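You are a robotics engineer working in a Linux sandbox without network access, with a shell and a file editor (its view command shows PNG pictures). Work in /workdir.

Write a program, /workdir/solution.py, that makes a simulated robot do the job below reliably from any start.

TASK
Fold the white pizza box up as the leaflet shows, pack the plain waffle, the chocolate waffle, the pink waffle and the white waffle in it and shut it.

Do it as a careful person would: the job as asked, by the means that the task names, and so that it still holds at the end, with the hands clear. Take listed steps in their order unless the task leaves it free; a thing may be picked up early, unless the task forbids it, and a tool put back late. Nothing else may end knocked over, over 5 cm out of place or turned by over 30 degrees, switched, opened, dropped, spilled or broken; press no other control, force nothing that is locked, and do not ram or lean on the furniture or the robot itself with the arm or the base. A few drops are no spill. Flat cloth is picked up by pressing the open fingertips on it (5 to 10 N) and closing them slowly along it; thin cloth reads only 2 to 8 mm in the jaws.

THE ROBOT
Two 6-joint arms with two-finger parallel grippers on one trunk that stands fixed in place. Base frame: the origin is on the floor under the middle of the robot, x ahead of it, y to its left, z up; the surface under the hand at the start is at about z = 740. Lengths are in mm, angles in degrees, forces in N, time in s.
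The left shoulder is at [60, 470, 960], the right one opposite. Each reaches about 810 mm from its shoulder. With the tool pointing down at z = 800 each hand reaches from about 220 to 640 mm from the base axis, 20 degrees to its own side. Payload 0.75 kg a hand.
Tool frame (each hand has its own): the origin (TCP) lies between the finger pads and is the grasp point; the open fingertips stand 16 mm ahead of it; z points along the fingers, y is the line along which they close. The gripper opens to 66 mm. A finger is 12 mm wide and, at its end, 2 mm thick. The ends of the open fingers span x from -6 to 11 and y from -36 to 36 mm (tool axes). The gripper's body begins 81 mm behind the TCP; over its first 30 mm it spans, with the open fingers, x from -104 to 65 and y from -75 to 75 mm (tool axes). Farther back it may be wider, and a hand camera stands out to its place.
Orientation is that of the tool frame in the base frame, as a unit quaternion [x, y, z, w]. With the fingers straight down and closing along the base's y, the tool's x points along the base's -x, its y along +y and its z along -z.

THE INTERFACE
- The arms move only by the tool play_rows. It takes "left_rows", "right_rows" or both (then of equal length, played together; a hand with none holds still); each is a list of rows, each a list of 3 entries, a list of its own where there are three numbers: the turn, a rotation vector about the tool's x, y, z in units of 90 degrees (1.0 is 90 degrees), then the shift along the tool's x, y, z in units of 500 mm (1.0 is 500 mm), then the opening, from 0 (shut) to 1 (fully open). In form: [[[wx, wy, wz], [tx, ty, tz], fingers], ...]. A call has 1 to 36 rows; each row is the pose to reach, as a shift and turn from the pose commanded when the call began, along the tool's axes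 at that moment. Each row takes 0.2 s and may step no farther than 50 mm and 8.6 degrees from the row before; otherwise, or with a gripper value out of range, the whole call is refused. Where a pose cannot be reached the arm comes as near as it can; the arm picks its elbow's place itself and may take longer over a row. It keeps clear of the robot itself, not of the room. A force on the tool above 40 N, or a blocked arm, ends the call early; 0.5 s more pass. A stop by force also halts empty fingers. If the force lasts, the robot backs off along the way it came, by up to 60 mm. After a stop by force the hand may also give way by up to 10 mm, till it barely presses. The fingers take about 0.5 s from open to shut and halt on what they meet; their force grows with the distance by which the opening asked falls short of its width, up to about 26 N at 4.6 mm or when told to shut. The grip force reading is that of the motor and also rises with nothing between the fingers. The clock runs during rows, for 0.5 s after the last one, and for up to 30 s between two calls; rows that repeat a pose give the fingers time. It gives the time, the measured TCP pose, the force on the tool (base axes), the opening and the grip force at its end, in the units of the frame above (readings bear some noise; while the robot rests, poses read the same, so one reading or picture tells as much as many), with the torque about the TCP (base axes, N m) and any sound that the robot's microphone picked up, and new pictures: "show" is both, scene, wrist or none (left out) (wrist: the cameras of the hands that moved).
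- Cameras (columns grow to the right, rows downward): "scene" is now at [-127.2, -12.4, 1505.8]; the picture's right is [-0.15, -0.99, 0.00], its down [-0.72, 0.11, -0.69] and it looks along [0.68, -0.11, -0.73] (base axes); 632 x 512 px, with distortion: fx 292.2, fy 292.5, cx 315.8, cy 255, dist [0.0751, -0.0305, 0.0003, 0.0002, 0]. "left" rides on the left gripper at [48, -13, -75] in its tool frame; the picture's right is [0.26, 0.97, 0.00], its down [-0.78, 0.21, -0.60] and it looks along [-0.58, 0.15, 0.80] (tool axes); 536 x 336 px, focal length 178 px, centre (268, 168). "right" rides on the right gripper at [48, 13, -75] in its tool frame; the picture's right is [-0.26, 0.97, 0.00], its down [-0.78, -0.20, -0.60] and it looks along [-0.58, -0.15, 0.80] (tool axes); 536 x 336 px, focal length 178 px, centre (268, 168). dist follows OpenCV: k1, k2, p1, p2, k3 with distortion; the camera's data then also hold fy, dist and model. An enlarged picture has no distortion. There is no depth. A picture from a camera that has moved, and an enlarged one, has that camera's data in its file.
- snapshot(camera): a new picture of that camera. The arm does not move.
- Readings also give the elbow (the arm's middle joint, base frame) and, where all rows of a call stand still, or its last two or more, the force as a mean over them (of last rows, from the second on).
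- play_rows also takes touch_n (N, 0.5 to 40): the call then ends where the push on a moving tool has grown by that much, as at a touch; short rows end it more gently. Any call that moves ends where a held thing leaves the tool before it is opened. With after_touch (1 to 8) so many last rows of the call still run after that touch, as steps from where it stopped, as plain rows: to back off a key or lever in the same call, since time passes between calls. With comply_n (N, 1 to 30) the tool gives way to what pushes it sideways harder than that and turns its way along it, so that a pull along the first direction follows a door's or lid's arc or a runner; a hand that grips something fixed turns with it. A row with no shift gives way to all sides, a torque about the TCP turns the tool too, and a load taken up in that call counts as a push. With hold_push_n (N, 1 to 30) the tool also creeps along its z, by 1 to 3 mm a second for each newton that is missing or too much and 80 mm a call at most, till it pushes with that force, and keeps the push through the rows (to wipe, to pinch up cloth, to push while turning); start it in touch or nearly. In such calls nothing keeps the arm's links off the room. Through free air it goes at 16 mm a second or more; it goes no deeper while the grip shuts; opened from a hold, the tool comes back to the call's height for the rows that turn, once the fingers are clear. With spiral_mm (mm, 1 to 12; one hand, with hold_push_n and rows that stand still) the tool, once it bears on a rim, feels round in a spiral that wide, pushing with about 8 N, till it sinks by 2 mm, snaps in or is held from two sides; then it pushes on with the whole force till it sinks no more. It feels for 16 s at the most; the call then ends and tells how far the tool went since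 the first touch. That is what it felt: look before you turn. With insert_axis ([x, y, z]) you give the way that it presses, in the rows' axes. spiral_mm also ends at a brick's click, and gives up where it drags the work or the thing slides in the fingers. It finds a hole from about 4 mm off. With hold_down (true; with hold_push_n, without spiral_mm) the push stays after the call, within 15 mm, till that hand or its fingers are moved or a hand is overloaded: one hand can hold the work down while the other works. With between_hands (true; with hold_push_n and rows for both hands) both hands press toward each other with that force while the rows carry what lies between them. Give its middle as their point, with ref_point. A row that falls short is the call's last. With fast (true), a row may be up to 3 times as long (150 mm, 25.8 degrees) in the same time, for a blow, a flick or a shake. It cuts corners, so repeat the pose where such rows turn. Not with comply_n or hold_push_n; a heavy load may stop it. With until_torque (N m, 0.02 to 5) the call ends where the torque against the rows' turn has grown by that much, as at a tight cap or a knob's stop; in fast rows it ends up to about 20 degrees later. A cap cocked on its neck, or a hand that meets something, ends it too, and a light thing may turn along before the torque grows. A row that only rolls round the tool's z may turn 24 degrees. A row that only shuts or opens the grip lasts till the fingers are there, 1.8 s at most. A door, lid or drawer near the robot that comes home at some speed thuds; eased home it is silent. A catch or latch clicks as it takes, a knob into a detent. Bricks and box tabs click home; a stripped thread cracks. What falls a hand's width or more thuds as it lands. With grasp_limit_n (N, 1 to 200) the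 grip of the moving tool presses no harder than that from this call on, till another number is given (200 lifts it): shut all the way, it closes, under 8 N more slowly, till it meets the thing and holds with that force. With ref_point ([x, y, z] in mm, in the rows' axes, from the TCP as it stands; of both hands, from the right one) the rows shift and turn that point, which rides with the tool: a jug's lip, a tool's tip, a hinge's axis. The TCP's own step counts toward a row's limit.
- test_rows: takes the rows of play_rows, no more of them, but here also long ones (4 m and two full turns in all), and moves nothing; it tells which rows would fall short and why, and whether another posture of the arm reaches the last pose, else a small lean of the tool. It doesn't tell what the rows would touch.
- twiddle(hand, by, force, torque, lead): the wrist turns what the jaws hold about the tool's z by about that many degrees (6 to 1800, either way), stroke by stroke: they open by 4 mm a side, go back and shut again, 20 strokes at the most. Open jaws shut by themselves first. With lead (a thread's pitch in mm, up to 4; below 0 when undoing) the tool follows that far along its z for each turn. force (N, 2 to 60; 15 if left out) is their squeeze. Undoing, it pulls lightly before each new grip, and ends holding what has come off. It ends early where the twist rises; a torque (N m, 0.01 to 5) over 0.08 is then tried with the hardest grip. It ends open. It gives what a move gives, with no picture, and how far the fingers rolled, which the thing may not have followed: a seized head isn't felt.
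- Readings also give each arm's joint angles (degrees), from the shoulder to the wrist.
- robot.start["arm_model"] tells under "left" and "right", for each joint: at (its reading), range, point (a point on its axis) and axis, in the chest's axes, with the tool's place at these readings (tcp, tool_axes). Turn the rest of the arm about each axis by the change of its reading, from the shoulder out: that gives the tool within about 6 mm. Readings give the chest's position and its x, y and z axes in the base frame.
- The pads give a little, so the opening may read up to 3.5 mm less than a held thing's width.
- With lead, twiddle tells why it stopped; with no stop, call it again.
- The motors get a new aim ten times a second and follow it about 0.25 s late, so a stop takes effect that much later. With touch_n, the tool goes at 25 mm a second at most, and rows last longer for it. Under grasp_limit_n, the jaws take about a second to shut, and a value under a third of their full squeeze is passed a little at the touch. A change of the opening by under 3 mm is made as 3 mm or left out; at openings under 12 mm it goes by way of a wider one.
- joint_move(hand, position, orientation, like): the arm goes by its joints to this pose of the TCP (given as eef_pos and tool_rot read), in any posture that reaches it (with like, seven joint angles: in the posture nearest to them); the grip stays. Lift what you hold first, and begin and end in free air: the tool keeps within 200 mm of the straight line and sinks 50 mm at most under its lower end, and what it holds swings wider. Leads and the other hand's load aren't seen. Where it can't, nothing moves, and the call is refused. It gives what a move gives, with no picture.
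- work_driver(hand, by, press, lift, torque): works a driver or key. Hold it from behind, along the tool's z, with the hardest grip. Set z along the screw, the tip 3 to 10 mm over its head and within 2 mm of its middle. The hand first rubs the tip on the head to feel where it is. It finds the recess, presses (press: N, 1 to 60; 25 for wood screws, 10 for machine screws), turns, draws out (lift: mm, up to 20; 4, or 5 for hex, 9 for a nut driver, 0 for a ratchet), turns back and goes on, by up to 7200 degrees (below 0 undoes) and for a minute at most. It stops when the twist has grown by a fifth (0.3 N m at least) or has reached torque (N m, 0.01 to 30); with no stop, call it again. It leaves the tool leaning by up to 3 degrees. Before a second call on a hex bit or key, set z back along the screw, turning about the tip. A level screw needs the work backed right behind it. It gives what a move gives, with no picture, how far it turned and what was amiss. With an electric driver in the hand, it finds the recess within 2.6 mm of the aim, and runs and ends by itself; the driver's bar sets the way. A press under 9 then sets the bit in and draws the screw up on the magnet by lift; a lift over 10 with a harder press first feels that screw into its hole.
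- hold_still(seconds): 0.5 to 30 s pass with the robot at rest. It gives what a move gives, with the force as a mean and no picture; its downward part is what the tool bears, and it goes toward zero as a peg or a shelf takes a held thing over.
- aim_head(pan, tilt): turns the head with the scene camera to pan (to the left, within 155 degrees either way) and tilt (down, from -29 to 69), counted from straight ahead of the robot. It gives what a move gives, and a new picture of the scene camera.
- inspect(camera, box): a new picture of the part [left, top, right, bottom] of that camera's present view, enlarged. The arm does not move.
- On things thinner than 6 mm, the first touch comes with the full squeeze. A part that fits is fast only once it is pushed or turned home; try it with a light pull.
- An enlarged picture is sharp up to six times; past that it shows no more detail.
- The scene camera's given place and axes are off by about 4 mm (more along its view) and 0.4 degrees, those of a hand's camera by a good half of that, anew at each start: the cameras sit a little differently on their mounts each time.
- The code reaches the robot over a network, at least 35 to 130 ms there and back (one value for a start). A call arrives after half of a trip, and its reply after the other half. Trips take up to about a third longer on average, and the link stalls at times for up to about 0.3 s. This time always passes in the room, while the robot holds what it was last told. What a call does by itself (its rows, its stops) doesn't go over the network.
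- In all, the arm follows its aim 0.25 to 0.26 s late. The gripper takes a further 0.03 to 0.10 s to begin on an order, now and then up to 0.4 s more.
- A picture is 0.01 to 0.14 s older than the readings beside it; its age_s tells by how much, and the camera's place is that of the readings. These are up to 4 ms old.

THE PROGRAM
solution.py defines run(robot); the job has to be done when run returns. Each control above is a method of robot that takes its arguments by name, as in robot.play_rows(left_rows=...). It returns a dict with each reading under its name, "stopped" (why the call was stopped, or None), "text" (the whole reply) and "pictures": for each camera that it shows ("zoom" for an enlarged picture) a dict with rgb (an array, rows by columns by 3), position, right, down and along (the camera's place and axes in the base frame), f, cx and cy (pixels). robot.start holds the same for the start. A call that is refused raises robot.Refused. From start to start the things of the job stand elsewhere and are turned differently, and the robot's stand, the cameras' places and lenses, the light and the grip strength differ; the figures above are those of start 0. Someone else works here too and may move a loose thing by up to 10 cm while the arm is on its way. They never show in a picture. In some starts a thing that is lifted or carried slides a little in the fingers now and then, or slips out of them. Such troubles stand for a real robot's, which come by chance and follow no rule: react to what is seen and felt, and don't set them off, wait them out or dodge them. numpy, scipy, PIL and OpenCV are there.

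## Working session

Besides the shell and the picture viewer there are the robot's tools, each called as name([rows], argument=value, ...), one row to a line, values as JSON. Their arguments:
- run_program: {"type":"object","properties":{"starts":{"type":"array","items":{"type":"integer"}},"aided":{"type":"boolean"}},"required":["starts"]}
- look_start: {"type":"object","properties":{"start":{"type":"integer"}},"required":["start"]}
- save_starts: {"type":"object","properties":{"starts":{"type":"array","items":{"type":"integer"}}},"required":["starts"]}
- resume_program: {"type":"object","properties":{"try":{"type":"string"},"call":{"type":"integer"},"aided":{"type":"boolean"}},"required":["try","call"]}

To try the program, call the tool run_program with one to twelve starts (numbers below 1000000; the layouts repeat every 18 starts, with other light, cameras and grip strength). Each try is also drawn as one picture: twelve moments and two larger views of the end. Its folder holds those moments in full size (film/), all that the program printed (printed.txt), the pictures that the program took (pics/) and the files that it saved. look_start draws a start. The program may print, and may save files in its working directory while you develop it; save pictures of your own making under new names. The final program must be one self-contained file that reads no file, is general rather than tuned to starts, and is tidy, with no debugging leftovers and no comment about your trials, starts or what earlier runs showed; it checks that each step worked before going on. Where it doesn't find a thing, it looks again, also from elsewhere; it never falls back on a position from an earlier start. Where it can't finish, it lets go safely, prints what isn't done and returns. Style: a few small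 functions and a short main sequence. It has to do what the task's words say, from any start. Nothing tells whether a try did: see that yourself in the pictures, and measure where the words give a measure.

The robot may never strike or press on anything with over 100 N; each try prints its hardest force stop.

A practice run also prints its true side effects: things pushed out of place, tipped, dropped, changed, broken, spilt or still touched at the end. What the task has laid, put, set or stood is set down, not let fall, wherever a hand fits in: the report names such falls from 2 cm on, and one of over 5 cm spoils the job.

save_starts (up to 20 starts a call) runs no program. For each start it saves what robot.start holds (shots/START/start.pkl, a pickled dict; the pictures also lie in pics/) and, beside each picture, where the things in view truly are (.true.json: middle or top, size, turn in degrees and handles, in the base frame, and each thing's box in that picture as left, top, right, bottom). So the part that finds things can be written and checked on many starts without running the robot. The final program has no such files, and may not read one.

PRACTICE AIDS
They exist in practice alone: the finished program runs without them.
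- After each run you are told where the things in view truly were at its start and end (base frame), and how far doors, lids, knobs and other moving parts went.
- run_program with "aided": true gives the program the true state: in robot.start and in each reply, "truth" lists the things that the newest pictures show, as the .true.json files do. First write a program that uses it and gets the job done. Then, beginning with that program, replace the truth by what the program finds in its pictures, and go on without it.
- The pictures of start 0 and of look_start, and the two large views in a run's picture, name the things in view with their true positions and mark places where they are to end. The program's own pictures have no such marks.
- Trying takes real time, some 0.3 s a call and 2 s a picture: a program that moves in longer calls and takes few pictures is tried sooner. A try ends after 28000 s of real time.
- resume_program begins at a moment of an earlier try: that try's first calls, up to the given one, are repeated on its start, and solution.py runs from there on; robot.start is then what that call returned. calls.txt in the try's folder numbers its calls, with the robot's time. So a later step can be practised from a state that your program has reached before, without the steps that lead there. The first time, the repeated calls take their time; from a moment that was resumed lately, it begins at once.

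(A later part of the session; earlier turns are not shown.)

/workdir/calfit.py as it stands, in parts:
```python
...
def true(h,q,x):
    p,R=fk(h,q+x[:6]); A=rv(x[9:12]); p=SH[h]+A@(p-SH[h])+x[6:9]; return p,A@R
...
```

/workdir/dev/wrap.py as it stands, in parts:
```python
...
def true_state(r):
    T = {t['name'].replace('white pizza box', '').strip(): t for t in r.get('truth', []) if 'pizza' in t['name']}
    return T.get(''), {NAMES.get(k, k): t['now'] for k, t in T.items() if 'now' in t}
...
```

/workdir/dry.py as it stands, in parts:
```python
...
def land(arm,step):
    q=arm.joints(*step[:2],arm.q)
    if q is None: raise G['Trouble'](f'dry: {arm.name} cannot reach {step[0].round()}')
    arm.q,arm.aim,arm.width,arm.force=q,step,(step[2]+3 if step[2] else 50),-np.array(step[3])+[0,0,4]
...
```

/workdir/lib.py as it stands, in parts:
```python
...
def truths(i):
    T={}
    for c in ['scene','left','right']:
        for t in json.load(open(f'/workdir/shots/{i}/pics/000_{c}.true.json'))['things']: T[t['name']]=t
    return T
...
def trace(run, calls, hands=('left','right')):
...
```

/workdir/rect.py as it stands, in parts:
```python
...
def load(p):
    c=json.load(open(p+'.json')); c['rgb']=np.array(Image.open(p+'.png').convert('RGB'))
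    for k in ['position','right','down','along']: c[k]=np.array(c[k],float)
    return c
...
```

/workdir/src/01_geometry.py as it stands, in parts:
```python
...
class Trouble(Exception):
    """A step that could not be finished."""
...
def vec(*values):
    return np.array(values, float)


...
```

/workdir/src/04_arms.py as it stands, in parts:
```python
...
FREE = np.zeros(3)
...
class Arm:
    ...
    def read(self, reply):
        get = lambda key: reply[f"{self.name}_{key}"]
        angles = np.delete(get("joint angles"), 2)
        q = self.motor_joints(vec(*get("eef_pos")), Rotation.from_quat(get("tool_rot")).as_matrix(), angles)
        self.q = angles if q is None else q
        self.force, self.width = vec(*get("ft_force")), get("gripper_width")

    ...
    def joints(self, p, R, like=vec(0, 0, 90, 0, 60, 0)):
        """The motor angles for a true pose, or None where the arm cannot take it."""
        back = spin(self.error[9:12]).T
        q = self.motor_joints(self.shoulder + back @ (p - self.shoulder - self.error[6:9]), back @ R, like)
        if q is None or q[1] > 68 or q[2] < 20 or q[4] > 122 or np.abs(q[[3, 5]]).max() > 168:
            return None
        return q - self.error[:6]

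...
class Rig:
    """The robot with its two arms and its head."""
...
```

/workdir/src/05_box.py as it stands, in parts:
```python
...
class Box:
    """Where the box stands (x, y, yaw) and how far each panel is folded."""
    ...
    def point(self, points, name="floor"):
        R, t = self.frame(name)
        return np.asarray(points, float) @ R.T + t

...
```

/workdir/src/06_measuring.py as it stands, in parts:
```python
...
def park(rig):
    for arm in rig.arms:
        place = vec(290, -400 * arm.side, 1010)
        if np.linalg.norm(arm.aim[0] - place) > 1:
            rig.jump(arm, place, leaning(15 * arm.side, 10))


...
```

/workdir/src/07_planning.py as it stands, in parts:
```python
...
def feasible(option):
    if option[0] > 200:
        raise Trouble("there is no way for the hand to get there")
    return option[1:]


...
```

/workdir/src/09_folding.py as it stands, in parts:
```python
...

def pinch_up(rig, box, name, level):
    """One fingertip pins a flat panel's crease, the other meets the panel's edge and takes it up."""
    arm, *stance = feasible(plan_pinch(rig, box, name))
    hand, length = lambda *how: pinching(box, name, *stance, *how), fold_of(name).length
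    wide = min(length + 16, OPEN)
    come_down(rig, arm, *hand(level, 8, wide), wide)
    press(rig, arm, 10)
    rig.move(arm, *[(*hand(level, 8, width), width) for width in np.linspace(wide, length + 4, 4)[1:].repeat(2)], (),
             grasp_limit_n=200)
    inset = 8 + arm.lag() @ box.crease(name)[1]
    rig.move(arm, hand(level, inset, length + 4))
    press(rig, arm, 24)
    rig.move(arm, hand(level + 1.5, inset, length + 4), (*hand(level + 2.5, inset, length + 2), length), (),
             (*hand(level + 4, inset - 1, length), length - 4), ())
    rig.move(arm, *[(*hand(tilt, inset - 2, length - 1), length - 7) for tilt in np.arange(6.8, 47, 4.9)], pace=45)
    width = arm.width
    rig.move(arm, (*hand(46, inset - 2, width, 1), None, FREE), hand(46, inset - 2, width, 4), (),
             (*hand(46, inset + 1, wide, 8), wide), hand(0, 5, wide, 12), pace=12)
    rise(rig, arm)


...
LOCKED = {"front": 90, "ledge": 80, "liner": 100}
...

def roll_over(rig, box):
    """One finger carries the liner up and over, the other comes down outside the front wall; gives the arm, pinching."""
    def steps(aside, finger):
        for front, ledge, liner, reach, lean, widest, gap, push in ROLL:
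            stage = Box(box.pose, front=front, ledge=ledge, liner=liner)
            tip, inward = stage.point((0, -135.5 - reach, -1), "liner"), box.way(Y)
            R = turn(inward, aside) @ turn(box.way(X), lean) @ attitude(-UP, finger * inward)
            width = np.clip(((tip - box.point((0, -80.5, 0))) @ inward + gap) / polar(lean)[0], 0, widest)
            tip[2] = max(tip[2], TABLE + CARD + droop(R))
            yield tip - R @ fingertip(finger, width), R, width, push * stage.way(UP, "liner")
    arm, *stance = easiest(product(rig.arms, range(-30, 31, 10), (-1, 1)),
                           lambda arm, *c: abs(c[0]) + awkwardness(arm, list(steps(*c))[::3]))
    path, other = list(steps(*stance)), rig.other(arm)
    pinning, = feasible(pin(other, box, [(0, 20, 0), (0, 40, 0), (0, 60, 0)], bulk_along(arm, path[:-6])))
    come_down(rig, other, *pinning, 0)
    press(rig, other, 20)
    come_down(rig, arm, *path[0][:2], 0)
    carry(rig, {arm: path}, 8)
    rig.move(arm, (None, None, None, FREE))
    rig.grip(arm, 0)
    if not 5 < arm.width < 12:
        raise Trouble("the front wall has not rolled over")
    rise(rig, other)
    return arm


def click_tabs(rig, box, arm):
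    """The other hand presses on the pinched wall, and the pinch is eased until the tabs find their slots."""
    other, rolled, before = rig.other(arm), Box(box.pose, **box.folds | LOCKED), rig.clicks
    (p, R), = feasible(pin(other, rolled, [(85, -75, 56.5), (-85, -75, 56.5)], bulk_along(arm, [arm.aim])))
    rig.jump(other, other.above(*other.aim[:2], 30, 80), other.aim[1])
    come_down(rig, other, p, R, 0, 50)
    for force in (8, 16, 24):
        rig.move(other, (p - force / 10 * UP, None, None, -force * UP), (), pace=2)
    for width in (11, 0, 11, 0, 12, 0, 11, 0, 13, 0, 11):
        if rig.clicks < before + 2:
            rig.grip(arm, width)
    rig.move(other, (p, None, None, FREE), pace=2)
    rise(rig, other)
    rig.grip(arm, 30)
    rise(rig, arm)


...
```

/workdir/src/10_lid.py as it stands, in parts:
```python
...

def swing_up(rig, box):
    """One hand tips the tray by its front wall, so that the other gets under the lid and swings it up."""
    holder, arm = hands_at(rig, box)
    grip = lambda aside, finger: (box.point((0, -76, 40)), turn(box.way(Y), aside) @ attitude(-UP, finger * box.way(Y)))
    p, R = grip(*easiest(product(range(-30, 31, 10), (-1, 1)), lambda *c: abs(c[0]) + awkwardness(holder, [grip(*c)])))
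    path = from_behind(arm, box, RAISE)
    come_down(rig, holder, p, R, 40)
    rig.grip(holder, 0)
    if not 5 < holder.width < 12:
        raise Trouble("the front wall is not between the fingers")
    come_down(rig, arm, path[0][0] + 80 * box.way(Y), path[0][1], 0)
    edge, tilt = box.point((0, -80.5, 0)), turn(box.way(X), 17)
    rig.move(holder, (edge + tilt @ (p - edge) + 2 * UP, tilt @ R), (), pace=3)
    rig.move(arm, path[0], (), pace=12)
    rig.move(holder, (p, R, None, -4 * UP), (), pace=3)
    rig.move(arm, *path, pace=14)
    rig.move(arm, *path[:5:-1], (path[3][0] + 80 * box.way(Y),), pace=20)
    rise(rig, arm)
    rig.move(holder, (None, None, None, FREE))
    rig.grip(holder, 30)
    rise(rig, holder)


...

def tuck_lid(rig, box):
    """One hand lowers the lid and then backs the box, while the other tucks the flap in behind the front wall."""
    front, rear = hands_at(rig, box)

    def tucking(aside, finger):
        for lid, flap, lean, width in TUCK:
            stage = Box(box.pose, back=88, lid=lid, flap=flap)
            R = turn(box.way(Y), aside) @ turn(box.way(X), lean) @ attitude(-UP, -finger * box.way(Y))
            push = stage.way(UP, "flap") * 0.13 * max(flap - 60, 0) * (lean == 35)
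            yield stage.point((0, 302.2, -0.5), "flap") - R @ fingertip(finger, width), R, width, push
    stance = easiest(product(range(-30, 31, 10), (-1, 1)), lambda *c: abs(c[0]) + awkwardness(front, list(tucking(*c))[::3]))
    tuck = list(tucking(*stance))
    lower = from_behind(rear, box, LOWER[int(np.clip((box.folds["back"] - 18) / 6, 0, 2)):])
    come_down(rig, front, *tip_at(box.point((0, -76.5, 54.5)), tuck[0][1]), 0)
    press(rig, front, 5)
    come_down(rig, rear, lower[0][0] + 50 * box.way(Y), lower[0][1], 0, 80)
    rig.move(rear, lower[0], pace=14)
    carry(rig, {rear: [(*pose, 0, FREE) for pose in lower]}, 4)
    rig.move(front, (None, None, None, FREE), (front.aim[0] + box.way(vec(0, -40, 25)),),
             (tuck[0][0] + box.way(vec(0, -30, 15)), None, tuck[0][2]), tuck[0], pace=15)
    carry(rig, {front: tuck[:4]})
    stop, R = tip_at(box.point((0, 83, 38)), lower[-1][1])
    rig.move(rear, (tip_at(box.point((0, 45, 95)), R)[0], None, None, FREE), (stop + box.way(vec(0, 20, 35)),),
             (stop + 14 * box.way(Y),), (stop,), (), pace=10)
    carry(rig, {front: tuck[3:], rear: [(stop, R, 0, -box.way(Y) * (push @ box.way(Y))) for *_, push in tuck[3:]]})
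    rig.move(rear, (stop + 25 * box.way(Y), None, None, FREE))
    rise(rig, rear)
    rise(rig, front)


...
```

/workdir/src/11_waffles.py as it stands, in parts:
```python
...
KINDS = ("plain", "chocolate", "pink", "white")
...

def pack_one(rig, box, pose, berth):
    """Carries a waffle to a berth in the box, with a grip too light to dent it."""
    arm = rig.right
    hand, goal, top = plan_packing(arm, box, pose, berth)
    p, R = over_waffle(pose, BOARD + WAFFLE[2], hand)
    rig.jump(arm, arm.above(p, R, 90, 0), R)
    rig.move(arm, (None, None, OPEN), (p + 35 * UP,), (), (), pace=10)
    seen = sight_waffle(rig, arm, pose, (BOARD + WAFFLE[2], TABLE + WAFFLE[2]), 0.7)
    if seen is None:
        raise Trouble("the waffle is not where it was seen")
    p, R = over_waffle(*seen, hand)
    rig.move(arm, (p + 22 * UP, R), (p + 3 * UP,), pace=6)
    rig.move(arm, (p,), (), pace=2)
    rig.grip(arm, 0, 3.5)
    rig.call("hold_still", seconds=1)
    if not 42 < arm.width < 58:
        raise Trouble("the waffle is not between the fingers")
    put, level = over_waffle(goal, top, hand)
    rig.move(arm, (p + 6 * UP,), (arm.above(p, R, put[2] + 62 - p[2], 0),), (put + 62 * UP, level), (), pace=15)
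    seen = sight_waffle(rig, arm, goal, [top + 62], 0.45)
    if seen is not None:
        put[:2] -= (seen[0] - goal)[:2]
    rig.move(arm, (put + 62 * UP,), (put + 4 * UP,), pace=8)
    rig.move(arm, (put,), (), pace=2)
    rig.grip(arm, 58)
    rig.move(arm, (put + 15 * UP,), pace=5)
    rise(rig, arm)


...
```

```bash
    D['calls'] += 1; D['reply'] = r; D['t'] = r.get('t', D['t']); D['who'] = who
    NUM.append((D['calls'], control, who, {m.name: (m.q, m.error.copy(), m.aim, m.told) for m in self.arms}, {k: v for k, v in r.items() if k not in ('pictures', 'text', 'truth')}))
    b, now = true_state(r) if r.get('pictures') else (None, {})
    changed = ' '.join(f'{short(k)}={v:.0f}' for k, v in now.items() if abs(D['known'].get(k, 0) - v) > 1.5); D['known'].update(now)
    moved = [m for m in self.arms if m.name + '_rows' in a or a.get('hand') == m.name]
    say(f"      #{D['calls']} {D['t']:.0f}s {control[:5]} {'<'.join(who)}", *[f"{m.name[0].upper()} tip{m.tip()} F{m.force.round()} w{m.width}" for m in moved], 'TRUE ' + changed if changed else '')
    if r.get('stopped'): say(f"   STOP #{D['calls']} {who}", r['stopped'][:110])
    for line in r.get('text', '').split('\n'):
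        if 'heard' in line or 'out of reach' in line: say(f"   TEXT #{D['calls']} {who}", line[:200])
    return r
Rig.call = _logged
_feasible = feasible
def feasible(o):
    say('    cost', sys._getframe(1).f_code.co_name, sys._getframe(2).f_code.co_name, round(min(o[0], 999)), [c.name if isinstance(c, Arm) else c if np.isscalar(c) else '.' for c in o[1:]])
    return _feasible(o)
_sighting = sighting
def sighting(rig, box, guesses, shift, yaw):
    seen, share = _sighting(rig, box, guesses, shift, yaw); b, now = true_state(D['reply'])
    off = folded({k: seen.folds[k] - v for k, v in now.items() if k in seen.folds}, 4)
    if b: off = f"{vec(*(seen.pose[:2] - b['centre'][:2]), wrap(seen.pose[2] - b['yaw']))} {off}"
    say(f"  LOOK #{D['calls']} {'wide ' if shift > 50 else ''}{share:.2f} {seen.pose} {folded(seen.folds)} | off {off}")
    return seen, share
_let_go = let_go
def let_go(rig):
    e = sys.exc_info()[1]
    if e: say('  TROUBLE', type(e).__name__, str(e)[:120], '@', '>'.join(f.name for f in traceback.extract_tb(e.__traceback__)[1:] if f.name not in ('<lambda>', 'w'))[:90])
    _let_go(rig)
def save(rig, box, name):
    pickle.dump(dict(pose=box.pose, folds=box.folds, rig={k: getattr(rig, k) for k in ('head_error', 'white', 'clicks')}, scene={k: v for k, v in rig.scene.__dict__.items()},
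                     arms=[(a.error, a.told, a.aim, a.mount, a.q, a.width) for a in rig.arms], calls=D['calls'], waffles=D.get('waffles')), open(name, 'wb'))
_achieve = achieve
def achieve(rig, box, goal, done, act, guesses=(), tries=4):
    D['stage'] += 1; n = [0]; t0 = D['t']; k = D['stage']
    if D['skip'] and D['depth'] == 0:
        if k < D['skip'][0]: return
        S = D['skip'][1]; D['skip'] = None; box.pose, box.folds = S['pose'], S['folds']
    def w(tried):
        n[0] += 1
        if D['depth'] == 1: save(rig, box, f'st{k}_{tried}.pkl')
        say(f"STAGE {k}_{tried} call {D['calls']} t={D['t']:.0f} {goal}")
        if STOP_AT and k >= STOP_AT: raise SystemExit
        act(tried)
    D['depth'] += 1
    try: _achieve(rig, box, goal, done, w, guesses, tries)
    finally:
        D['depth'] -= 1; D['stage'] = k
        if n[0] > 1: D.setdefault('retries', []).append(f'{goal} x{n[0]}')
_find = find_waffles
def find_waffles(rig):
    if D['skip']: return D['waffles']
    found = _find(rig); D.setdefault('waffles', found); say('  WAFFLES', found); return found
_sight = sight_waffle
def sight_waffle(rig, arm, pose, tops, least):
    seen = _sight(rig, arm, pose, tops, least); say('    sight', seen and (seen[0] - pose, seen[1])); return seen
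_set_up, _Rig, _run = set_up, Rig, run
def set_up(rig):
    if not D['skip']:
        box = _set_up(rig); D['first'] = box.pose; pickle.dump(box.pose, open('first.pkl', 'wb')); return box
    S = D['skip'][1]; first = pickle.load(open(f'/workdir/runs/{RESUME[0]}/first.pkl', 'rb')); pickle.dump(first, open('first.pkl', 'wb'))
    rig.__dict__.update(S['rig']); rig.scene.__dict__.update(S['scene']); D['calls'] = S['calls']; D['waffles'] = S['waffles']
    for a, s in zip(rig.arms, S['arms']): a.error, a.told, a.aim, a.mount, a.q, a.width = s
    return Box(first)
def run(robot):
    if RESUME:
        D['skip'] = (int(RESUME[1].split('_')[0]), pickle.load(open(f'/workdir/runs/{RESUME[0]}/st{RESUME[1]}.pkl', 'rb')))
        class Stand:
            start = pickle.load(open('/workdir/shots/16/start.pkl', 'rb'))
            def __getattr__(self, k): return getattr(robot, k)
        stand = Stand()
    try: _run(stand if RESUME else robot)
    except SystemExit: pass
    finally:
        pickle.dump(NUM, open('num.pkl', 'wb')); say(f"END t={D['t']:.0f} calls={D['calls']} retries={D.get('retries')}", out=True)
E
cat > ../build.sh <<'E'
#!/bin/bash
# ./build.sh final | ./build.sh [stop_at [run stage [extra.py]]]
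cd /workdir
if [ "$1" = final ]; then cat src/*.py > solution.py; else
R=None; [ -n "$2" ] && [ "$2" != - ] && R="('$2', '$3')"
(cat src/*.py; echo; echo "STOP_AT, RESUME = ${1:-0}, $R"; cat dev/wrap.py; [ -n "$4" ] && cat dev/$4.py) > solution.py
[ "$R" != None ] && grep "^STAGE $3 " runs/$2/trace.txt; fi
python3 -m py_compile solution.py; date
E
chmod +x ../build.sh; cd ..; ./build.sh final; wc solution.py; python3 -m pyflakes solution.py 2>&1 | head
```

```text
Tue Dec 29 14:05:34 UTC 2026
 1435  9126 67988 solution.py
python3.13: No module named pyflakes
```

```bash
cd /workdir && cat > dry2.py <<'E'
# planning dry run of src/: python3 dry2.py layout...
import pickle,sys,os,time,glob,json
G={'__name__':'x'}; exec(''.join(open(f).read() for f in sorted(glob.glob('/workdir/src/*.py'))),G); globals().update({k:v for k,v in G.items() if k!='__name__'})
np.set_printoptions(precision=0,suppress=True,linewidth=200)
def land(arm,step):
    q=arm.joints(*step[:2],arm.q)
    if q is None: raise Trouble(f'dry: {arm.name} cannot reach {step[0].round()}')
    arm.q,arm.aim,arm.width,arm.force=q,step,(step[2] if step[2] else 8),-np.array(step[3])+[0,0,4]
def jump(self,arm,p,R):
    if arm.joints(p,R) is None: raise Trouble(f'dry jump: {arm.name} cannot reach {p.round()}')
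    arm.q=arm.joints(p,R); land(arm,(p,R,arm.aim[2],FREE))
    if arm.q[4]<8: print('!!jump',arm.q.round(),end=' ')
def play(self,paths,**k):
    for arm,path in paths.items():
        for s in path:
            q=arm.q; land(arm,s)
            if abs(arm.q-q).max()>30 or arm.q[4]<8: print('!!wrist',sys._getframe(2).f_code.co_name,arm.name,s[0].round(),arm.q.round(),end=' '); break
def grip(self,arm,w,force=200): arm.width=w or (8 if force==200 else 48); arm.aim=(*arm.aim[:2],w,arm.aim[3]); self.clicks+=2*(w==11)
Rig.jump,Rig.play,Rig.grip=jump,play,grip
Rig.call=lambda s,*a,**k:{}
G['look']=lambda rig,*a,**k:park(rig)
def feas(o):
    print(f"{round(min(o[0],999))}{''.join(c.name[0].upper() for c in o[1:] if isinstance(c,Arm))}",end=' ',flush=True); return feasible(o)
G['feasible']=feas
def after(name,result):
    f=G[name]
    def w(rig,box,*a):
        print(f"| {name[:3]} {''.join(w[0] for w in a[0].split()) if a and isinstance(a[0],str) else a[0] if name=='tow' else ''}",end=' '); r=f(rig,box,*a); result(box,*a); return r
    G[name]=w
after('pinch_up',lambda b,n,l:b.folds.update({n:20})); after('sweep',lambda b,n:b.folds.update({n:71 if n=='flap' else 100 if 'wing' in n else 88}))
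after('tow',lambda *a:0); after('roll_over',lambda *a:0); after('click_tabs',lambda b,a:b.folds.update(LOCKED)); after('swing_up',lambda b:b.folds.update(back=33)); after('tuck_lid',lambda b:b.folds.update(back=88,lid=92))
def put(b,pose,berth): pose[:2]=b.point((*berth,0))[:2]
after('pack_one',put)
G['sight_waffle']=lambda rig,arm,pose,tops,least:(pose.copy(),tops[0]); G['find_waffles']=lambda rig:W
def lg(rig): print('TROUBLE',sys.exc_info()[1]); raise SystemExit
G['let_go']=lg
def layout(i):
    T={t['name']:t for c in ('scene','left','right') for t in json.load(open(f'/workdir/shots/{i}/pics/000_{c}.true.json'))['things']}
    b=T['white pizza box']; return vec(*b['centre'][:2],b['yaw']%360),[vec(*T[k+' waffle']['centre'][:2],T[k+' waffle']['yaw']%180) for k in KINDS]
class Rb: start=pickle.load(open('/workdir/shots/16/start.pkl','rb'))
if __name__=='__main__':
  for i in sys.argv[1:]:
    pose,W=layout(i); G['set_up']=lambda rig:Box(pose); t=time.time(); print('LAYOUT',i,pose)
    try: G['run'](Rb())
    except SystemExit: pass
    print('\n',round(time.time()-t),'s')
E
export OMP_NUM_THREADS=1 OPENBLAS_NUM_THREADS=1; (python3 dry2.py 16 > /tmp/d1.txt 2>&1 &  python3 dry2.py 7 > /tmp/d2.txt 2>&1; wait); cat /tmp/d1.txt /tmp/d2.txt
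```

```text
LAYOUT 16 [408. 100. 178.]
| pin rs 11L | swe rs 34L | tow [385. 120. 180.] 0L | pin ls 16L | swe ls 22L | swe lfe 29L | swe lbe 61R | tow [435. 120. 180.] 0L | swe rfe 50L | swe rbe 28R | tow [420. 120. 180.] 0L | pin l 0L | rol  0L 12 | cli  41 | tow [385. 120. 180.] 0L | pin lw 22R | pin f 5R | tow [435. 120. 180.] 0L | pin rw 5R | swi  0 0 | swe rw 17L | tow [385. 120. 180.] 0L | swe lw 25R | swe f 21R | tow [345. 110. 270.] 0L | tow [345.  70.   0.] 3L | tow [370. -62.   0.] 0R | pac  9 | pac  0 | pac  0 | pac  5 | tuc  0 0 
 36 s
LAYOUT 7 [455.  11. 344.]
| pin ls 26R | swe ls 14L | tow [355.  20.   0.] 0L | pin rs 33L | swe rs 23L | swe rfe 32R | swe rbe 49L | tow [405.  20.   0.] 0L | swe lfe 50R | swe lbe 53L | tow [390.  20.   0.] 0L | pin l 20R | rol  0R 11 | cli  67 | tow [385. -62.   0.] 0R | pin rw 6L | pin f 0L | tow [435. -62.   0.] 0R | pin lw 0L | swi  0 0 | swe lw 23R | tow [385. -62.   0.] 0R | swe rw 23L | swe f 21L | tow [370. -62.   0.] 0R | pac  9 | pac  0 | pac  0 | pac  0 | tuc  0 0 
 38 s
```

```bash
cd /workdir && ./build.sh 0
```

```text
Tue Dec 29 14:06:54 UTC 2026
```

run_program(starts=[16,7,0], aided=true)

```text
start 16: the program ran to its end; ended at 400 s after 210 calls; force stops 0; side effects: none; picture: runs/052_start16/film.png
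truly, at the start (base frame, mm): white pizza box middle [408.0, 100.0, 741.0], turned 178.0 degrees; plain waffle middle [346.0, -306.0, 760.0], turned -92.0 degrees; white pizza box inside top [408.0, 98.0, 743.0], turned 178.0 degrees; chocolate waffle middle [430.0, -314.0, 760.0], turned -99.0 degrees; pink waffle middle [513.0, -322.0, 760.0], turned -93.0 degrees; white waffle middle [597.0, -330.0, 760.0], turned -97.0 degrees; power valve middle [350.0, -453.0, 792.0], turned -90.0 degrees; power valve middle [415.0, -453.0, 792.0], turned -90.0 degrees; power valve middle [480.0, -453.0, 792.0], turned -90.0 degrees; waffle board middle [472.0, -318.0, 745.0], turned -95.0 degrees; rectifier valve middle [415.0, -518.0, 792.0], turned -90.0 degrees; small valve middle [260.0, -445.0, 778.0], turned -90.0 degrees; white pizza box back wall middle [404.0, -4.0, 741.0], turned to -0.0 degrees (shut 90.0, open 0.0); white pizza box right back ear middle [273.0, 2.0, 741.0], turned to 0.0 degrees (shut 90.0, open 0.0); white pizza box right side middle [277.0, 105.0, 741.0], turned to 0.0 degrees (shut 90.0, open 0.0); small valve middle [350.0, -518.0, 778.0], turned -90.0 degrees
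truly, at the end (base frame, mm): white pizza box middle [372.0, 115.0, 742.0], turned -177.0 degrees; plain waffle middle [346.0, -306.0, 760.0], turned -92.0 degrees; white pizza box inside top [372.0, 113.0, 743.0], turned -177.0 degrees; chocolate waffle middle [430.0, -314.0, 760.0], turned -99.0 degrees; pink waffle middle [513.0, -322.0, 760.0], turned -93.0 degrees; white waffle middle [597.0, -330.0, 760.0], turned -97.0 degrees; power valve middle [350.0, -453.0, 792.0], turned -90.0 degrees; small valve middle [260.0, -445.0, 778.0], turned -90.0 degrees; small valve middle [260.0, -495.0, 778.0], turned -90.0 degrees; wheel unit middle [282.0, 436.0, 769.0], turned -90.0 degrees; power valve middle [415.0, -453.0, 792.0], turned -90.0 degrees; ball castor middle [282.0, 368.0, 753.0], turned -90.0 degrees; small valve middle [350.0, -518.0, 778.0], turned -90.0 degrees; wheel unit middle [282.0, 506.0, 769.0], turned -90.0 degrees; small valve middle [260.0, -545.0, 778.0], turned -90.0 degrees; rectifier valve middle [415.0, -518.0, 792.0], turned -90.0 degrees
truly, parts that move: white pizza box back wall turns from 90 (shut) to 0 (open) degrees: -0 at the start, -0 to 0.1 on the way, 0 at the end; white pizza box right back ear turns from 90 (shut) to 0 (open) degrees: 0 at the start, -53.1 to 0 on the way, -28.4 at the end; white pizza box right side turns from 90 (shut) to 0 (open) degrees: 0 at the start, 0 to 153 on the way, 90.1 at the end; white pizza box right lid wing turns from 90 (shut) to 0 (open) degrees: 0 at the start, 0 to 0 on the way, 0 at the end; white pizza box lid turns from 90 (shut) to 0 (open) degrees: 0 at the start, -0.1 to 0 on the way, -0 at the end; white pizza box lid flap turns from 90 (shut) to 0 (open) degrees: 0 at the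 start, 0 to 0 on the way, 0 at the end; white pizza box left lid wing turns from 90 (shut) to 0 (open) degrees: 0 at the start, 0 to 0 on the way, 0 at the end; white pizza box left back ear turns from 90 (shut) to 0 (open) degrees: 0 at the start, 0 to 0.2 on the way, 0.2 at the end
Stopped: could not fold the left side. Not done: folding the tray, folding the lid, packing the waffles, shutting the box.
END t=399 calls=210 retries=['fold the left side x4']

start 7: the program ran to its end; ended at 511 s after 296 calls; force stops 1, the hardest at 40 N; side effects: none; picture: runs/052_start7/film.png
truly, at the start (base frame, mm): white pizza box middle [455.0, 11.0, 741.0], turned -16.0 degrees; plain waffle middle [314.0, -262.0, 760.0], turned -106.0 degrees; white pizza box inside top [455.0, 13.0, 743.0], turned -16.0 degrees; chocolate waffle middle [394.0, -289.0, 760.0], turned -113.0 degrees; pink waffle middle [473.0, -316.0, 760.0], turned -107.0 degrees; white waffle middle [553.0, -344.0, 760.0], turned -111.0 degrees; white pizza box left side middle [328.0, 48.0, 741.0], turned to 0.0 degrees (shut 90.0, open 0.0); white pizza box left front ear middle [299.0, -53.0, 741.0], turned to -0.0 degrees (shut 90.0, open 0.0); power valve middle [350.0, -453.0, 792.0], turned -90.0 degrees; power valve middle [415.0, -453.0, 792.0], turned -90.0 degrees; small valve middle [260.0, -445.0, 778.0], turned -90.0 degrees; white pizza box left back ear middle [357.0, 148.0, 741.0], turned to 0.0 degrees (shut 90.0, open 0.0); waffle board middle [433.0, -303.0, 745.0], turned -109.0 degrees; power valve middle [480.0, -453.0, 792.0], turned -90.0 degrees; small valve middle [260.0, -495.0, 778.0], turned -90.0 degrees; white pizza box front wall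 middle [426.0, -89.0, 741.0], turned to -0.0 degrees (shut 90.0, open 0.0)
truly, at the end (base frame, mm): white pizza box middle [388.0, -113.0, 757.0], turned -11.0 degrees; plain waffle middle [314.0, -262.0, 760.0], turned -106.0 degrees; white pizza box inside top [388.0, -111.0, 758.0], turned -11.0 degrees; chocolate waffle middle [393.0, -289.0, 760.0], turned -112.0 degrees; pink waffle middle [480.0, -321.0, 760.0], turned -105.0 degrees; white waffle middle [553.0, -344.0, 760.0], turned -111.0 degrees; power valve middle [350.0, -453.0, 792.0], turned -90.0 degrees; small valve middle [260.0, -445.0, 778.0], turned -90.0 degrees; wheel unit middle [282.0, 436.0, 769.0], turned -90.0 degrees; power valve middle [415.0, -453.0, 792.0], turned -90.0 degrees; small valve middle [260.0, -495.0, 778.0], turned -90.0 degrees; ball castor middle [282.0, 368.0, 753.0], turned -90.0 degrees; white pizza box inner wall middle [357.0, -269.0, 777.0], turned to 0.6 degrees (shut 90.0, open 0.0); small valve middle [350.0, -518.0, 778.0], turned -90.0 degrees; wheel unit middle [282.0, 506.0, 769.0], turned -90.0 degrees; rectifier valve middle [415.0, -518.0, 792.0], turned -90.0 degrees
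truly, parts that move: white pizza box left side turns from 90 (shut) to 0 (open) degrees: 0 at the start, -0.1 to 149.2 on the way, 86.1 at the end; white pizza box left front ear turns from 90 (shut) to 0 (open) degrees: -0 at the start, -38.6 to 22.3 on the way, 5.2 at the end; white pizza box left back ear turns from 90 (shut) to 0 (open) degrees: 0 at the start, -38.6 to 1.4 on the way, -19 at the end; white pizza box front wall turns from 90 (shut) to 0 (open) degrees: -0 at the start, -11.4 to 0.6 on the way, -1.8 at the end; white pizza box wall top turns from 90 (shut) to 0 (open) degrees: -0 at the start, -0.1 to 6.6 on the way, 0.2 at the end; white pizza box back wall turns from 90 (shut) to 0 (open) degrees: -0 at the start, -0.6 to 2.8 on the way, 1.4 at the end; white pizza box inner wall turns from 90 (shut) to 0 (open) degrees: -0 at the start, -0.1 to 2.7 on the way, 0.6 at the end; white pizza box right side turns from 90 (shut) to 0 (open) degrees: 0 at the start, 0 to 155.8 on the way, 82.9 at the end
Stopped: the box cannot be made out. Not done: folding the tray, folding the lid, packing the waffles, shutting the box.
END t=507 calls=296 retries=['get the left side off the table x4', 'get the right side off the table x2']

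start 0: the program ran to its end; ended at 97 s after 109 calls; force stops 0; side effects: none; picture: runs/052_start0/film.png
truly, at the start (base frame, mm): white pizza box middle [429.0, 166.0, 741.0], turned -177.0 degrees; plain waffle middle [272.0, -261.0, 760.0], turned -90.0 degrees; white pizza box inside top [429.0, 165.0, 743.0], turned -177.0 degrees; chocolate waffle middle [356.0, -265.0, 760.0], turned -97.0 degrees; pink waffle middle [440.0, -269.0, 760.0], turned -91.0 degrees; white waffle middle [524.0, -273.0, 760.0], turned -95.0 degrees; power valve middle [415.0, -403.0, 792.0], turned -90.0 degrees; power valve middle [480.0, -403.0, 792.0], turned -90.0 degrees; power valve middle [350.0, -403.0, 792.0], turned -90.0 degrees; waffle board middle [398.0, -267.0, 745.0], turned -93.0 degrees; rectifier valve middle [415.0, -468.0, 792.0], turned -90.0 degrees; power valve middle [480.0, -468.0, 792.0], turned -90.0 degrees; white pizza box right back ear middle [303.0, 56.0, 741.0], turned to 0.0 degrees (shut 90.0, open 0.0); valve block middle [415.0, -435.0, 748.0], turned -90.0 degrees; white pizza box right side middle [298.0, 160.0, 741.0], turned to 0.0 degrees (shut 90.0, open 0.0); small valve middle [350.0, -468.0, 778.0], turned -90.0 degrees
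truly, at the end (base frame, mm): white pizza box middle [429.0, 166.0, 741.0], turned -177.0 degrees; plain waffle middle [272.0, -261.0, 760.0], turned -90.0 degrees; white pizza box inside top [429.0, 165.0, 743.0], turned -177.0 degrees; chocolate waffle middle [356.0, -265.0, 760.0], turned -97.0 degrees; pink waffle middle [440.0, -269.0, 760.0], turned -91.0 degrees; white waffle middle [524.0, -273.0, 760.0], turned -95.0 degrees; power valve middle [350.0, -403.0, 792.0], turned -90.0 degrees; small valve middle [260.0, -395.0, 778.0], turned -90.0 degrees; small valve middle [260.0, -445.0, 778.0], turned -90.0 degrees; power valve middle [415.0, -403.0, 792.0], turned -90.0 degrees; small valve middle [350.0, -468.0, 778.0], turned -90.0 degrees; small valve middle [260.0, -495.0, 778.0], turned -90.0 degrees; rectifier valve middle [415.0, -468.0, 792.0], turned -90.0 degrees; ball castor middle [282.0, 418.0, 753.0], turned -90.0 degrees; wheel unit middle [282.0, 486.0, 769.0], turned -90.0 degrees; small valve block middle [260.0, -445.0, 748.0], turned -90.0 degrees
truly, parts that move: white pizza box right back ear turns from 90 (shut) to 0 (open) degrees: 0 at the start, 0 to 0 on the way, 0 at the end; white pizza box right side turns from 90 (shut) to 0 (open) degrees: 0 at the start, 0 to 0 on the way, 0 at the end; white pizza box back wall turns from 90 (shut) to 0 (open) degrees: -0 at the start, -0 to -0 on the way, -0 at the end; white pizza box right lid wing turns from 90 (shut) to 0 (open) degrees: 0 at the start, 0 to 0 on the way, 0 at the end; white pizza box lid turns from 90 (shut) to 0 (open) degrees: 0 at the start, 0 to 0 on the way, 0 at the end; white pizza box lid flap turns from 90 (shut) to 0 (open) degrees: 0 at the start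, 0 to 0 on the way, 0 at the end; white pizza box left back ear turns from 90 (shut) to 0 (open) degrees: 0 at the start, 0 to 0 on the way, 0 at the end; white pizza box front wall turns from 90 (shut) to 0 (open) degrees: -0 at the start, -0 to -0 on the way, -0 at the end
Stopped: could not get the right side off the table. Not done: folding the tray, folding the lid, packing the waffles, shutting the box.
END t=97 calls=73 retries=['get the right side off the table x9']
```

```bash
cd /workdir; cat > tr.sh <<'E'
#!/bin/bash
grep -v "^      #" /workdir/runs/$1/trace.txt | cut -c1-${2:-190}
E
chmod +x tr.sh; ./tr.sh 052_start16; echo; ./tr.sh 052_start7; echo; ./tr.sh 052_start0 | head -14
```

```text
  LOOK #5 0.97 [414.1 101.  177.7]  | off [ 6.1  1.  -0.3] 
  LOOK #25 0.97 [414.1 101.  177.7]  | off [ 6.1  1.  -0.3] 
  LOOK #45 0.97 [414.1 101.1 177.7]  | off [ 6.1  1.1 -0.3] 
  WAFFLES [array([ 354., -304.,   88.]), array([ 438., -312.,   80.]), array([ 522., -320.,   88.]), array([ 606., -328.,   84.])]
STAGE 1_0 call 46 t=58 get the right side off the table
    cost pinch_up <lambda> 0 ['left', 0, 0, -1]
   STOP #58 ['pinch_up', 'achieve'] stopped in row 5 (left hand): the held thing left the tool; the commanded pose is now the measured one
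  TROUBLE Slip stopped in row 5 (left hand): the held thing left the tool; the commanded pose is now the measured one @ pinch_up>move>play>check
  LOOK #64 0.96 [417.2  98.9 177.8] rs=20 | off [ 6.2  0.9 -0.2] 
STAGE 2_0 call 64 t=95 fold the right side
    cost sweep <lambda> 20 ['left', '.', '.']
  LOOK #88 0.83 [417.4  97.  177.7] rs=89 | off [ 6.4  1.  -0.3] 
STAGE 3_0 call 88 t=149 move the box
    cost easiest tow 0 ['left', 'right side', 0, 0, -1]
  LOOK #97 0.84 [384.8 121.4 180.2] rs=89 | off [5.8 1.4 0.2] 
STAGE 4_0 call 97 t=165 get the left side off the table
    cost pinch_up <lambda> 20 ['left', -55, 0, 1]
   STOP #109 ['pinch_up', 'achieve'] stopped in row 4 (left hand): the held thing left the tool; the commanded pose is now the measured one
  TROUBLE Slip stopped in row 4 (left hand): the held thing left the tool; the commanded pose is now the measured one @ pinch_up>move>play>check
  LOOK #115 0.84 [379.8 119.  183.1] rs=89 ls=19 | off [5.8 1.  0.1] 
STAGE 5_0 call 115 t=193 fold the left side
    cost sweep <lambda> 21 ['left', '.', '.']
  LOOK #139 0.84 [379.1 117.7 183. ] rs=89 ls=19 | off [ 6.1  0.7 -0. ] 
STAGE 5_1 call 139 t=245 fold the left side
    cost sweep <lambda> 21 ['left', '.', '.']
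  LOOK #163 0.83 [379.3 117.8 182.8] rs=89 ls=20 | off [ 6.3  0.8 -0.2] 
STAGE 5_2 call 163 t=297 fold the left side
    cost sweep <lambda> 21 ['left', '.', '.']
  LOOK #187 0.83 [378.5 116.6 182.6] rs=89 ls=20 | off [ 6.5  0.6 -0.4] 
STAGE 5_3 call 187 t=349 fold the left side
    cost sweep <lambda> 21 ['left', '.', '.']
  LOOK #210 0.83 [378.2 115.7 182.6] rs=89 ls=19 | off [ 6.2  0.7 -0.4] 
  TROUBLE Trouble could not fold the left side @ fold_tray>fold_in>achieve>achieve
END t=399 calls=210 retries=['fold the left side x4']

  LOOK #5 0.95 [451.7   2.2 343.6]  | off [-3.3 -8.8 -0.4] 
  LOOK #25 0.95 [451.8   2.2 343.6]  | off [-3.2 -8.8 -0.4] 
  LOOK #45 0.95 [451.8   2.2 343.6]  | off [-3.2 -8.8 -0.4] 
  WAFFLES [array([ 312., -270.,   72.]), array([ 392., -298.,   68.]), array([ 472., -326.,   72.]), array([ 552., -354.,   68.])]
STAGE 1_0 call 46 t=55 get the left side off the table
    cost pinch_up <lambda> 26 ['right', -30, -20, 1]
  LOOK #61 0.95 [457.5   1.6 343.8]  | off [-3.5 -9.4 -0.2] 
STAGE 1_1 call 61 t=88 get the left side off the table
    cost pinch_up <lambda> 27 ['right', -55, -15, 1]
  LOOK #77 0.95 [458.3   3.  344.8]  | off [-2.7 -9.  -0.2] 
STAGE 1_2 call 77 t=115 get the left side off the table
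    cost pinch_up <lambda> 27 ['right', -55, -15, 1]
  LOOK #91 0.95 [462.5   2.7 344.6]  | off [-3.5 -9.3 -0.4] 
STAGE 1_3 call 91 t=140 get the left side off the table
    cost pinch_up <lambda> 29 ['right', -55, -15, 1]
   STOP #101 ['pinch_up', 'achieve'] stopped in row 10 (right hand): the held thing left the tool; the commanded pose is now the measured one
  TROUBLE Slip stopped in row 10 (right hand): the held thing left the tool; the commanded pose is now the measured one @ pinch_up>move>play>check
  LOOK #108 0.94 [463.4   3.1 344.8] ls=14 | off [-2.6 -8.9 -0.2] 
STAGE 2_0 call 108 t=166 fold the left side
    cost sweep <lambda> 14 ['left', '.', '.']
  LOOK #132 0.83 [462.9   1.7 344.7] ls=87 | off [-3.1 -9.3 -0.3] 
STAGE 3_0 call 132 t=218 move the box
    cost easiest tow 0 ['left', 'left side', 0, 0, -1]
  LOOK #141 0.81 [354.2  20.  359.7] ls=88 | off [-2.8 -9.  -0.3] 
STAGE 4_0 call 141 t=236 get the right side off the table
    cost pinch_up <lambda> 29 ['left', -55, -10, 1]
  LOOK #157 0.79 [351.3  20.4 360.2] rs=6 ls=87 | off [-2.7 -8.6  0.2] 
STAGE 4_1 call 157 t=264 get the right side off the table
    cost pinch_up <lambda> 27 ['left', -55, -10, 1]
   STOP #169 ['pinch_up', 'achieve'] stopped in row 6 (left hand): the held thing left the tool; the commanded pose is now the measured one
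  TROUBLE Slip stopped in row 6 (left hand): the held thing left the tool; the commanded pose is now the measured one @ pinch_up>move>play>check
  LOOK #176 0.78 [346.3  20.9 360.6] rs=24 ls=87 | off [-2.7 -9.1 -0.4] 
STAGE 5_0 call 176 t=294 fold the right side
    cost sweep <lambda> 20 ['left', '.', '.']
  LOOK #200 0.70 [345.9  20.4 360.8] rs=92 ls=87 | off [-3.1 -8.6 -0.2] 
STAGE 7_0 call 200 t=348 fold the right front ear
    cost sweep <lambda> 34 ['right', '.', '.']
  LOOK #226 0.68 [345.2  21.7 360.9] rs=96 rfe=90 ls=87 | off [-2.8 -9.3 -0.1] 
STAGE 8_0 call 226 t=392 fold the right back ear
    cost sweep <lambda> 23 ['left', '.', '.']
  LOOK #252 0.74 [345.6  21.6 360.8] rs=87 rfe=90 rbe=86 ls=87 | off [-2.4 -8.4 -0.2] 
STAGE 9_0 call 252 t=436 move the box
    cost easiest tow 0 ['left', 'left side', 0, 0, -1]
  LOOK #261 0.83 [404.6  19.9 359.8] rs=84 rfe=90 rbe=87 ls=87 | off [-2.4 -9.1 -0.2] 
STAGE 10_0 call 261 t=453 fold the left front ear
    cost sweep <lambda> 44 ['right', '.', '.']
   STOP #276 ['carry', 'sweep'] stopped in row 3 (right hand): the force on the tool passed its limit at 40 N (the readings are from after the
  TROUBLE Trouble stopped in row 3 (right hand): the force on the tool passed its limit at 40 N (the readings are from after the stop); th @ sweep>carry>play>check
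  LOOK #287 0.18 [408.6  24.7 354.2] rs=84 rfe=95 rbe=87 ls=82 | off [ 20.6 137.7   5.2] 
  LOOK #289 wide 0.23 [410.4  27.6 351.7] rs=88 rfe=97 rbe=45 ls=83 lfe=4 | off [ 22.4 140.6   2.7] 
  LOOK #290 0.17 [410.2  27.4 351.7] rs=88 rfe=97 rbe=48 ls=84 lfe=3 | off [ 22.2 140.4   2.7] 
  LOOK #292 wide 0.19 [414.1  31.8 349.6] rs=94 rfe=89 rbe=87 ls=81 lfe=5 | off [ 26.1 144.8   0.6] 
  LOOK #293 0.16 [411.1  33.8 351.2] rs=89 rfe=90 rbe=87 ls=84 | off [ 23.1 146.8   2.2] 
  LOOK #295 wide 0.21 [395.   23.9 358. ] rs=85 rfe=91 rbe=87 ls=94 lfe=-3 | off [  7.  136.9   9. ] 
  LOOK #296 0.15 [394.9  23.2 358. ] rs=85 rfe=92 rbe=87 ls=94 | off [  6.9 136.2   9. ] 
  TROUBLE Trouble the box cannot be made out @ fold_tray>fold_in>achieve>achieve>look
END t=507 calls=296 retries=['get the left side off the table x4', 'get the right side off the table x2']

  LOOK #5 0.97 [428.1 168.4 183. ]  | off [-0.9  2.4 -0. ] 
  LOOK #25 0.97 [428.1 168.4 183. ]  | off [-0.9  2.4 -0. ] 
  LOOK #45 0.97 [428.1 168.4 183. ]  | off [-0.9  2.4 -0. ] 
  WAFFLES [array([ 272., -258.,   92.]), array([ 358., -262.,   84.]), array([ 442., -266.,   88.]), array([ 526., -270.,   84.])]
STAGE 1_0 call 46 t=55 get the right side off the table
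    cost pinch_up <lambda> 0 ['left', 0, 0, -1]
   REFUSED play_rows ['come_down', 'pinch_up'] 1.0012626262626263 is not a number from 0 to 1
  TROUBLE Trouble 1.0012626262626263 is not a number from 0 to 1 @ pinch_up>come_down>move>play>_logged>call
   REFUSED play_rows ['let_go', 'let_go'] 1.0015151515151515 is not a number from 0 to 1
   REFUSED play_rows ['let_go', 'let_go'] 1.0015151515151515 is not a number from 0 to 1
   REFUSED play_rows ['rise', 'let_go'] 1.0015151515151515 is not a number from 0 to 1
  LOOK #49 0.97 [428.1 168.4 183. ]  | off [-0.9  2.4 -0. ] 
STAGE 1_1 call 49 t=65 get the right side off the table
    cost pinch_up <lambda> 0 ['left', 0, 0, -1]
```

```bash
cd /workdir && ls -la --time-style=full-iso runs/052_start*/{first.pkl,num.pkl} | cut -c30-; grep "^      #" runs/052_start16/trace.txt | sed -n 116,139p | cut -c1-150; grep "^      #" runs/052_start7/trace.txt | sed -n 262,287p | cut -c1-170
```

```text
72 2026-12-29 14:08:56.187687333 +0000 runs/052_start0/first.pkl
21 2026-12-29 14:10:14.045359961 +0000 runs/052_start0/num.pkl
72 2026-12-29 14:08:59.273864970 +0000 runs/052_start16/first.pkl
11 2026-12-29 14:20:32.276319104 +0000 runs/052_start16/num.pkl
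72 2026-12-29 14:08:56.536117872 +0000 runs/052_start7/first.pkl
12 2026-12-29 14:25:02.244330491 +0000 runs/052_start7/num.pkl
      #116 198s joint come_down<sweep R tip[360.2  31.  870.9] F[-3. -5.  1.] w0.0 
      #117 201s play_ come_down<sweep R tip[380.4  87.5 752.4] F[-2. -6.  2.] w0.0 
      #118 202s play_ come_down<sweep R tip[381.4  91.5 748. ] F[-0. -1.  2.] w0.0 
      #119 204s play_ press<sweep R tip[380.9  90.  745. ] F[ 4.  9. 12.] w0.0 
      #120 205s play_ press<sweep R tip[380.9  89.9 744.9] F[ 5. 10. 19.] w0.0 
      #121 206s play_ press<sweep R tip[380.9  89.8 744.9] F[ 4.  8. 24.] w0.0 
      #122 208s joint come_down<sweep L tip[491.5 215.1 869.6] F[-7.  1.  0.] w66.0 
      #123 211s play_ come_down<sweep L tip[536.5 173.9 752.7] F[-8.  3.  3.] w0.0 
      #124 212s play_ come_down<sweep L tip[536.9 173.7 745.1] F[-8.  2.  3.] w0.0 
      #125 214s play_ carry<sweep L tip[527.8 170.7 762.4] F[10. -4. -4.] w0.0 
      #126 215s play_ carry<sweep L tip[513.7 169.5 775.1] F[ 8. -4. -3.] w0.0 
      #127 216s play_ carry<sweep L tip[497.6 169.2 781.9] F[ 9. -4. -3.] w0.0 
      #128 218s play_ carry<sweep L tip[478.6 168.2 781.8] F[ 8. -5. -4.] w0.0 
      #129 219s play_ carry<sweep L tip[462.2 170.  774.6] F[ 6. -4. -1.] w0.0 
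      #130 220s play_ carry<sweep L tip[456.1 169.3 766.1] F[-6.  5.  1.] w0.0 
      #131 222s play_ carry<sweep L tip[452.7 168.9 761.3] F[-7.  5.  2.] w0.0 
      #132 223s play_ carry<sweep L tip[453.  167.4 762.8] F[ 3. -2. -3.] w0.0 
      #133 234s hold_ sweep<achieve 
      #134 236s play_ sweep<achieve L tip[505.3 172.7 780.7] F[-8.  3.  2.] w0.0 
      #135 238s play_ rise<sweep L tip[471.9 208.2 886.2] F[ 9. -4. -1.] w0.0 
      #136 241s play_ rise<sweep R tip[366.1  42.2 850.2] F[ 3.  7. -2.] w0.0 
      #137 243s joint park<look L tip[291.9 397.7 996.9] F[ 4. -2.  3.] w0.0 
      #138 245s joint park<look R tip[ 293.1 -398.9  996.5] F[ 4.  2. -0.] w0.0 
      #139 245s inspe sighting<sighting 
      #262 458s joint come_down<sweep L tip[376.8 105.8 869.3] F[-4.  2.  1.] w43.9 
      #263 460s play_ come_down<sweep L tip[403.9  50.7 753.7] F[-4.  3.  3.] w0.0 
      #264 462s play_ come_down<sweep L tip[404.5  49.9 746. ] F[-5.  3.  4.] w0.0 
      #265 463s play_ press<sweep L tip[404.8  49.7 745.4] F[ 6. -6. 14.] w0.0 
      #266 464s play_ press<sweep L tip[404.8  49.8 745.2] F[ 6. -8. 19.] w0.0 
      #267 465s play_ press<sweep L tip[404.8  50.  745.1] F[ 6. -6. 25.] w0.0 
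      #268 467s joint come_down<sweep R tip[ 244.4 -152.   880.5] F[-2. -5.  0.] w0.0 
      #269 470s play_ come_down<sweep R tip[262.2 -92.9 766. ] F[0. 1. 2.] w0.0 
      #270 472s play_ come_down<sweep R tip[263.  -91.2 758. ] F[-2. -2.  2.] w0.0 
      #271 473s play_ carry<sweep R tip[ 281.  -102.   758.2] F[ 3.  6. -3.] w0.0 
      #272 474s play_ carry<sweep R tip[ 298.9 -102.3  759.9] F[0. 1. 1.] w0.0 
      #273 475s play_ carry<sweep R tip[ 312.5 -101.2  758.6] F[-10. -10.   4.] w0.0 
      #274 476s play_ carry<sweep R tip[324.3 -89.2 757.9] F[-15. -16.   7.] w0.0 
      #275 478s play_ carry<sweep R tip[333.4 -75.4 757.8] F[-15. -23.  10.] w0.0 
      #276 479s play_ carry<sweep R tip[344.1 -69.9 758.9] F[2. 4. 4.] w0.0 
      #277 480s play_ let_go<let_go L tip[423.7  71.3 748. ] F[0. 2. 3.] w0.0 
      #278 481s play_ let_go<let_go L tip[423.7  71.3 748.1] F[1. 1. 2.] w0.0 
      #279 482s play_ let_go<let_go L tip[424.9  87.5 769.1] F[ 5. -3. -4.] w0.0 
      #280 484s play_ rise<let_go L tip[399.3 129.1 874.4] F[ 5. -3. -3.] w0.0 
      #281 485s play_ let_go<let_go R tip[343.6 -70.1 758.6] F[2. 3. 0.] w0.0 
      #282 486s play_ let_go<let_go R tip[343.6 -70.2 758.6] F[ 2.  2. -1.] w0.0 
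      #283 487s play_ let_go<let_go R tip[343.2 -77.  784.1] F[ 4.  6. -4.] w0.0 
      #284 490s play_ rise<let_go R tip[ 323.1 -122.1  892. ] F[ 5.  6. -1.] w0.0 
      #285 492s joint park<let_go L tip[292.7 397.7 996.4] F[ 4. -2.  0.] w0.0 
      #286 493s joint park<let_go R tip[ 293.1 -397.3  997. ] F[4. 2. 2.] w0.0 
      #287 493s inspe sighting<sighting 
```

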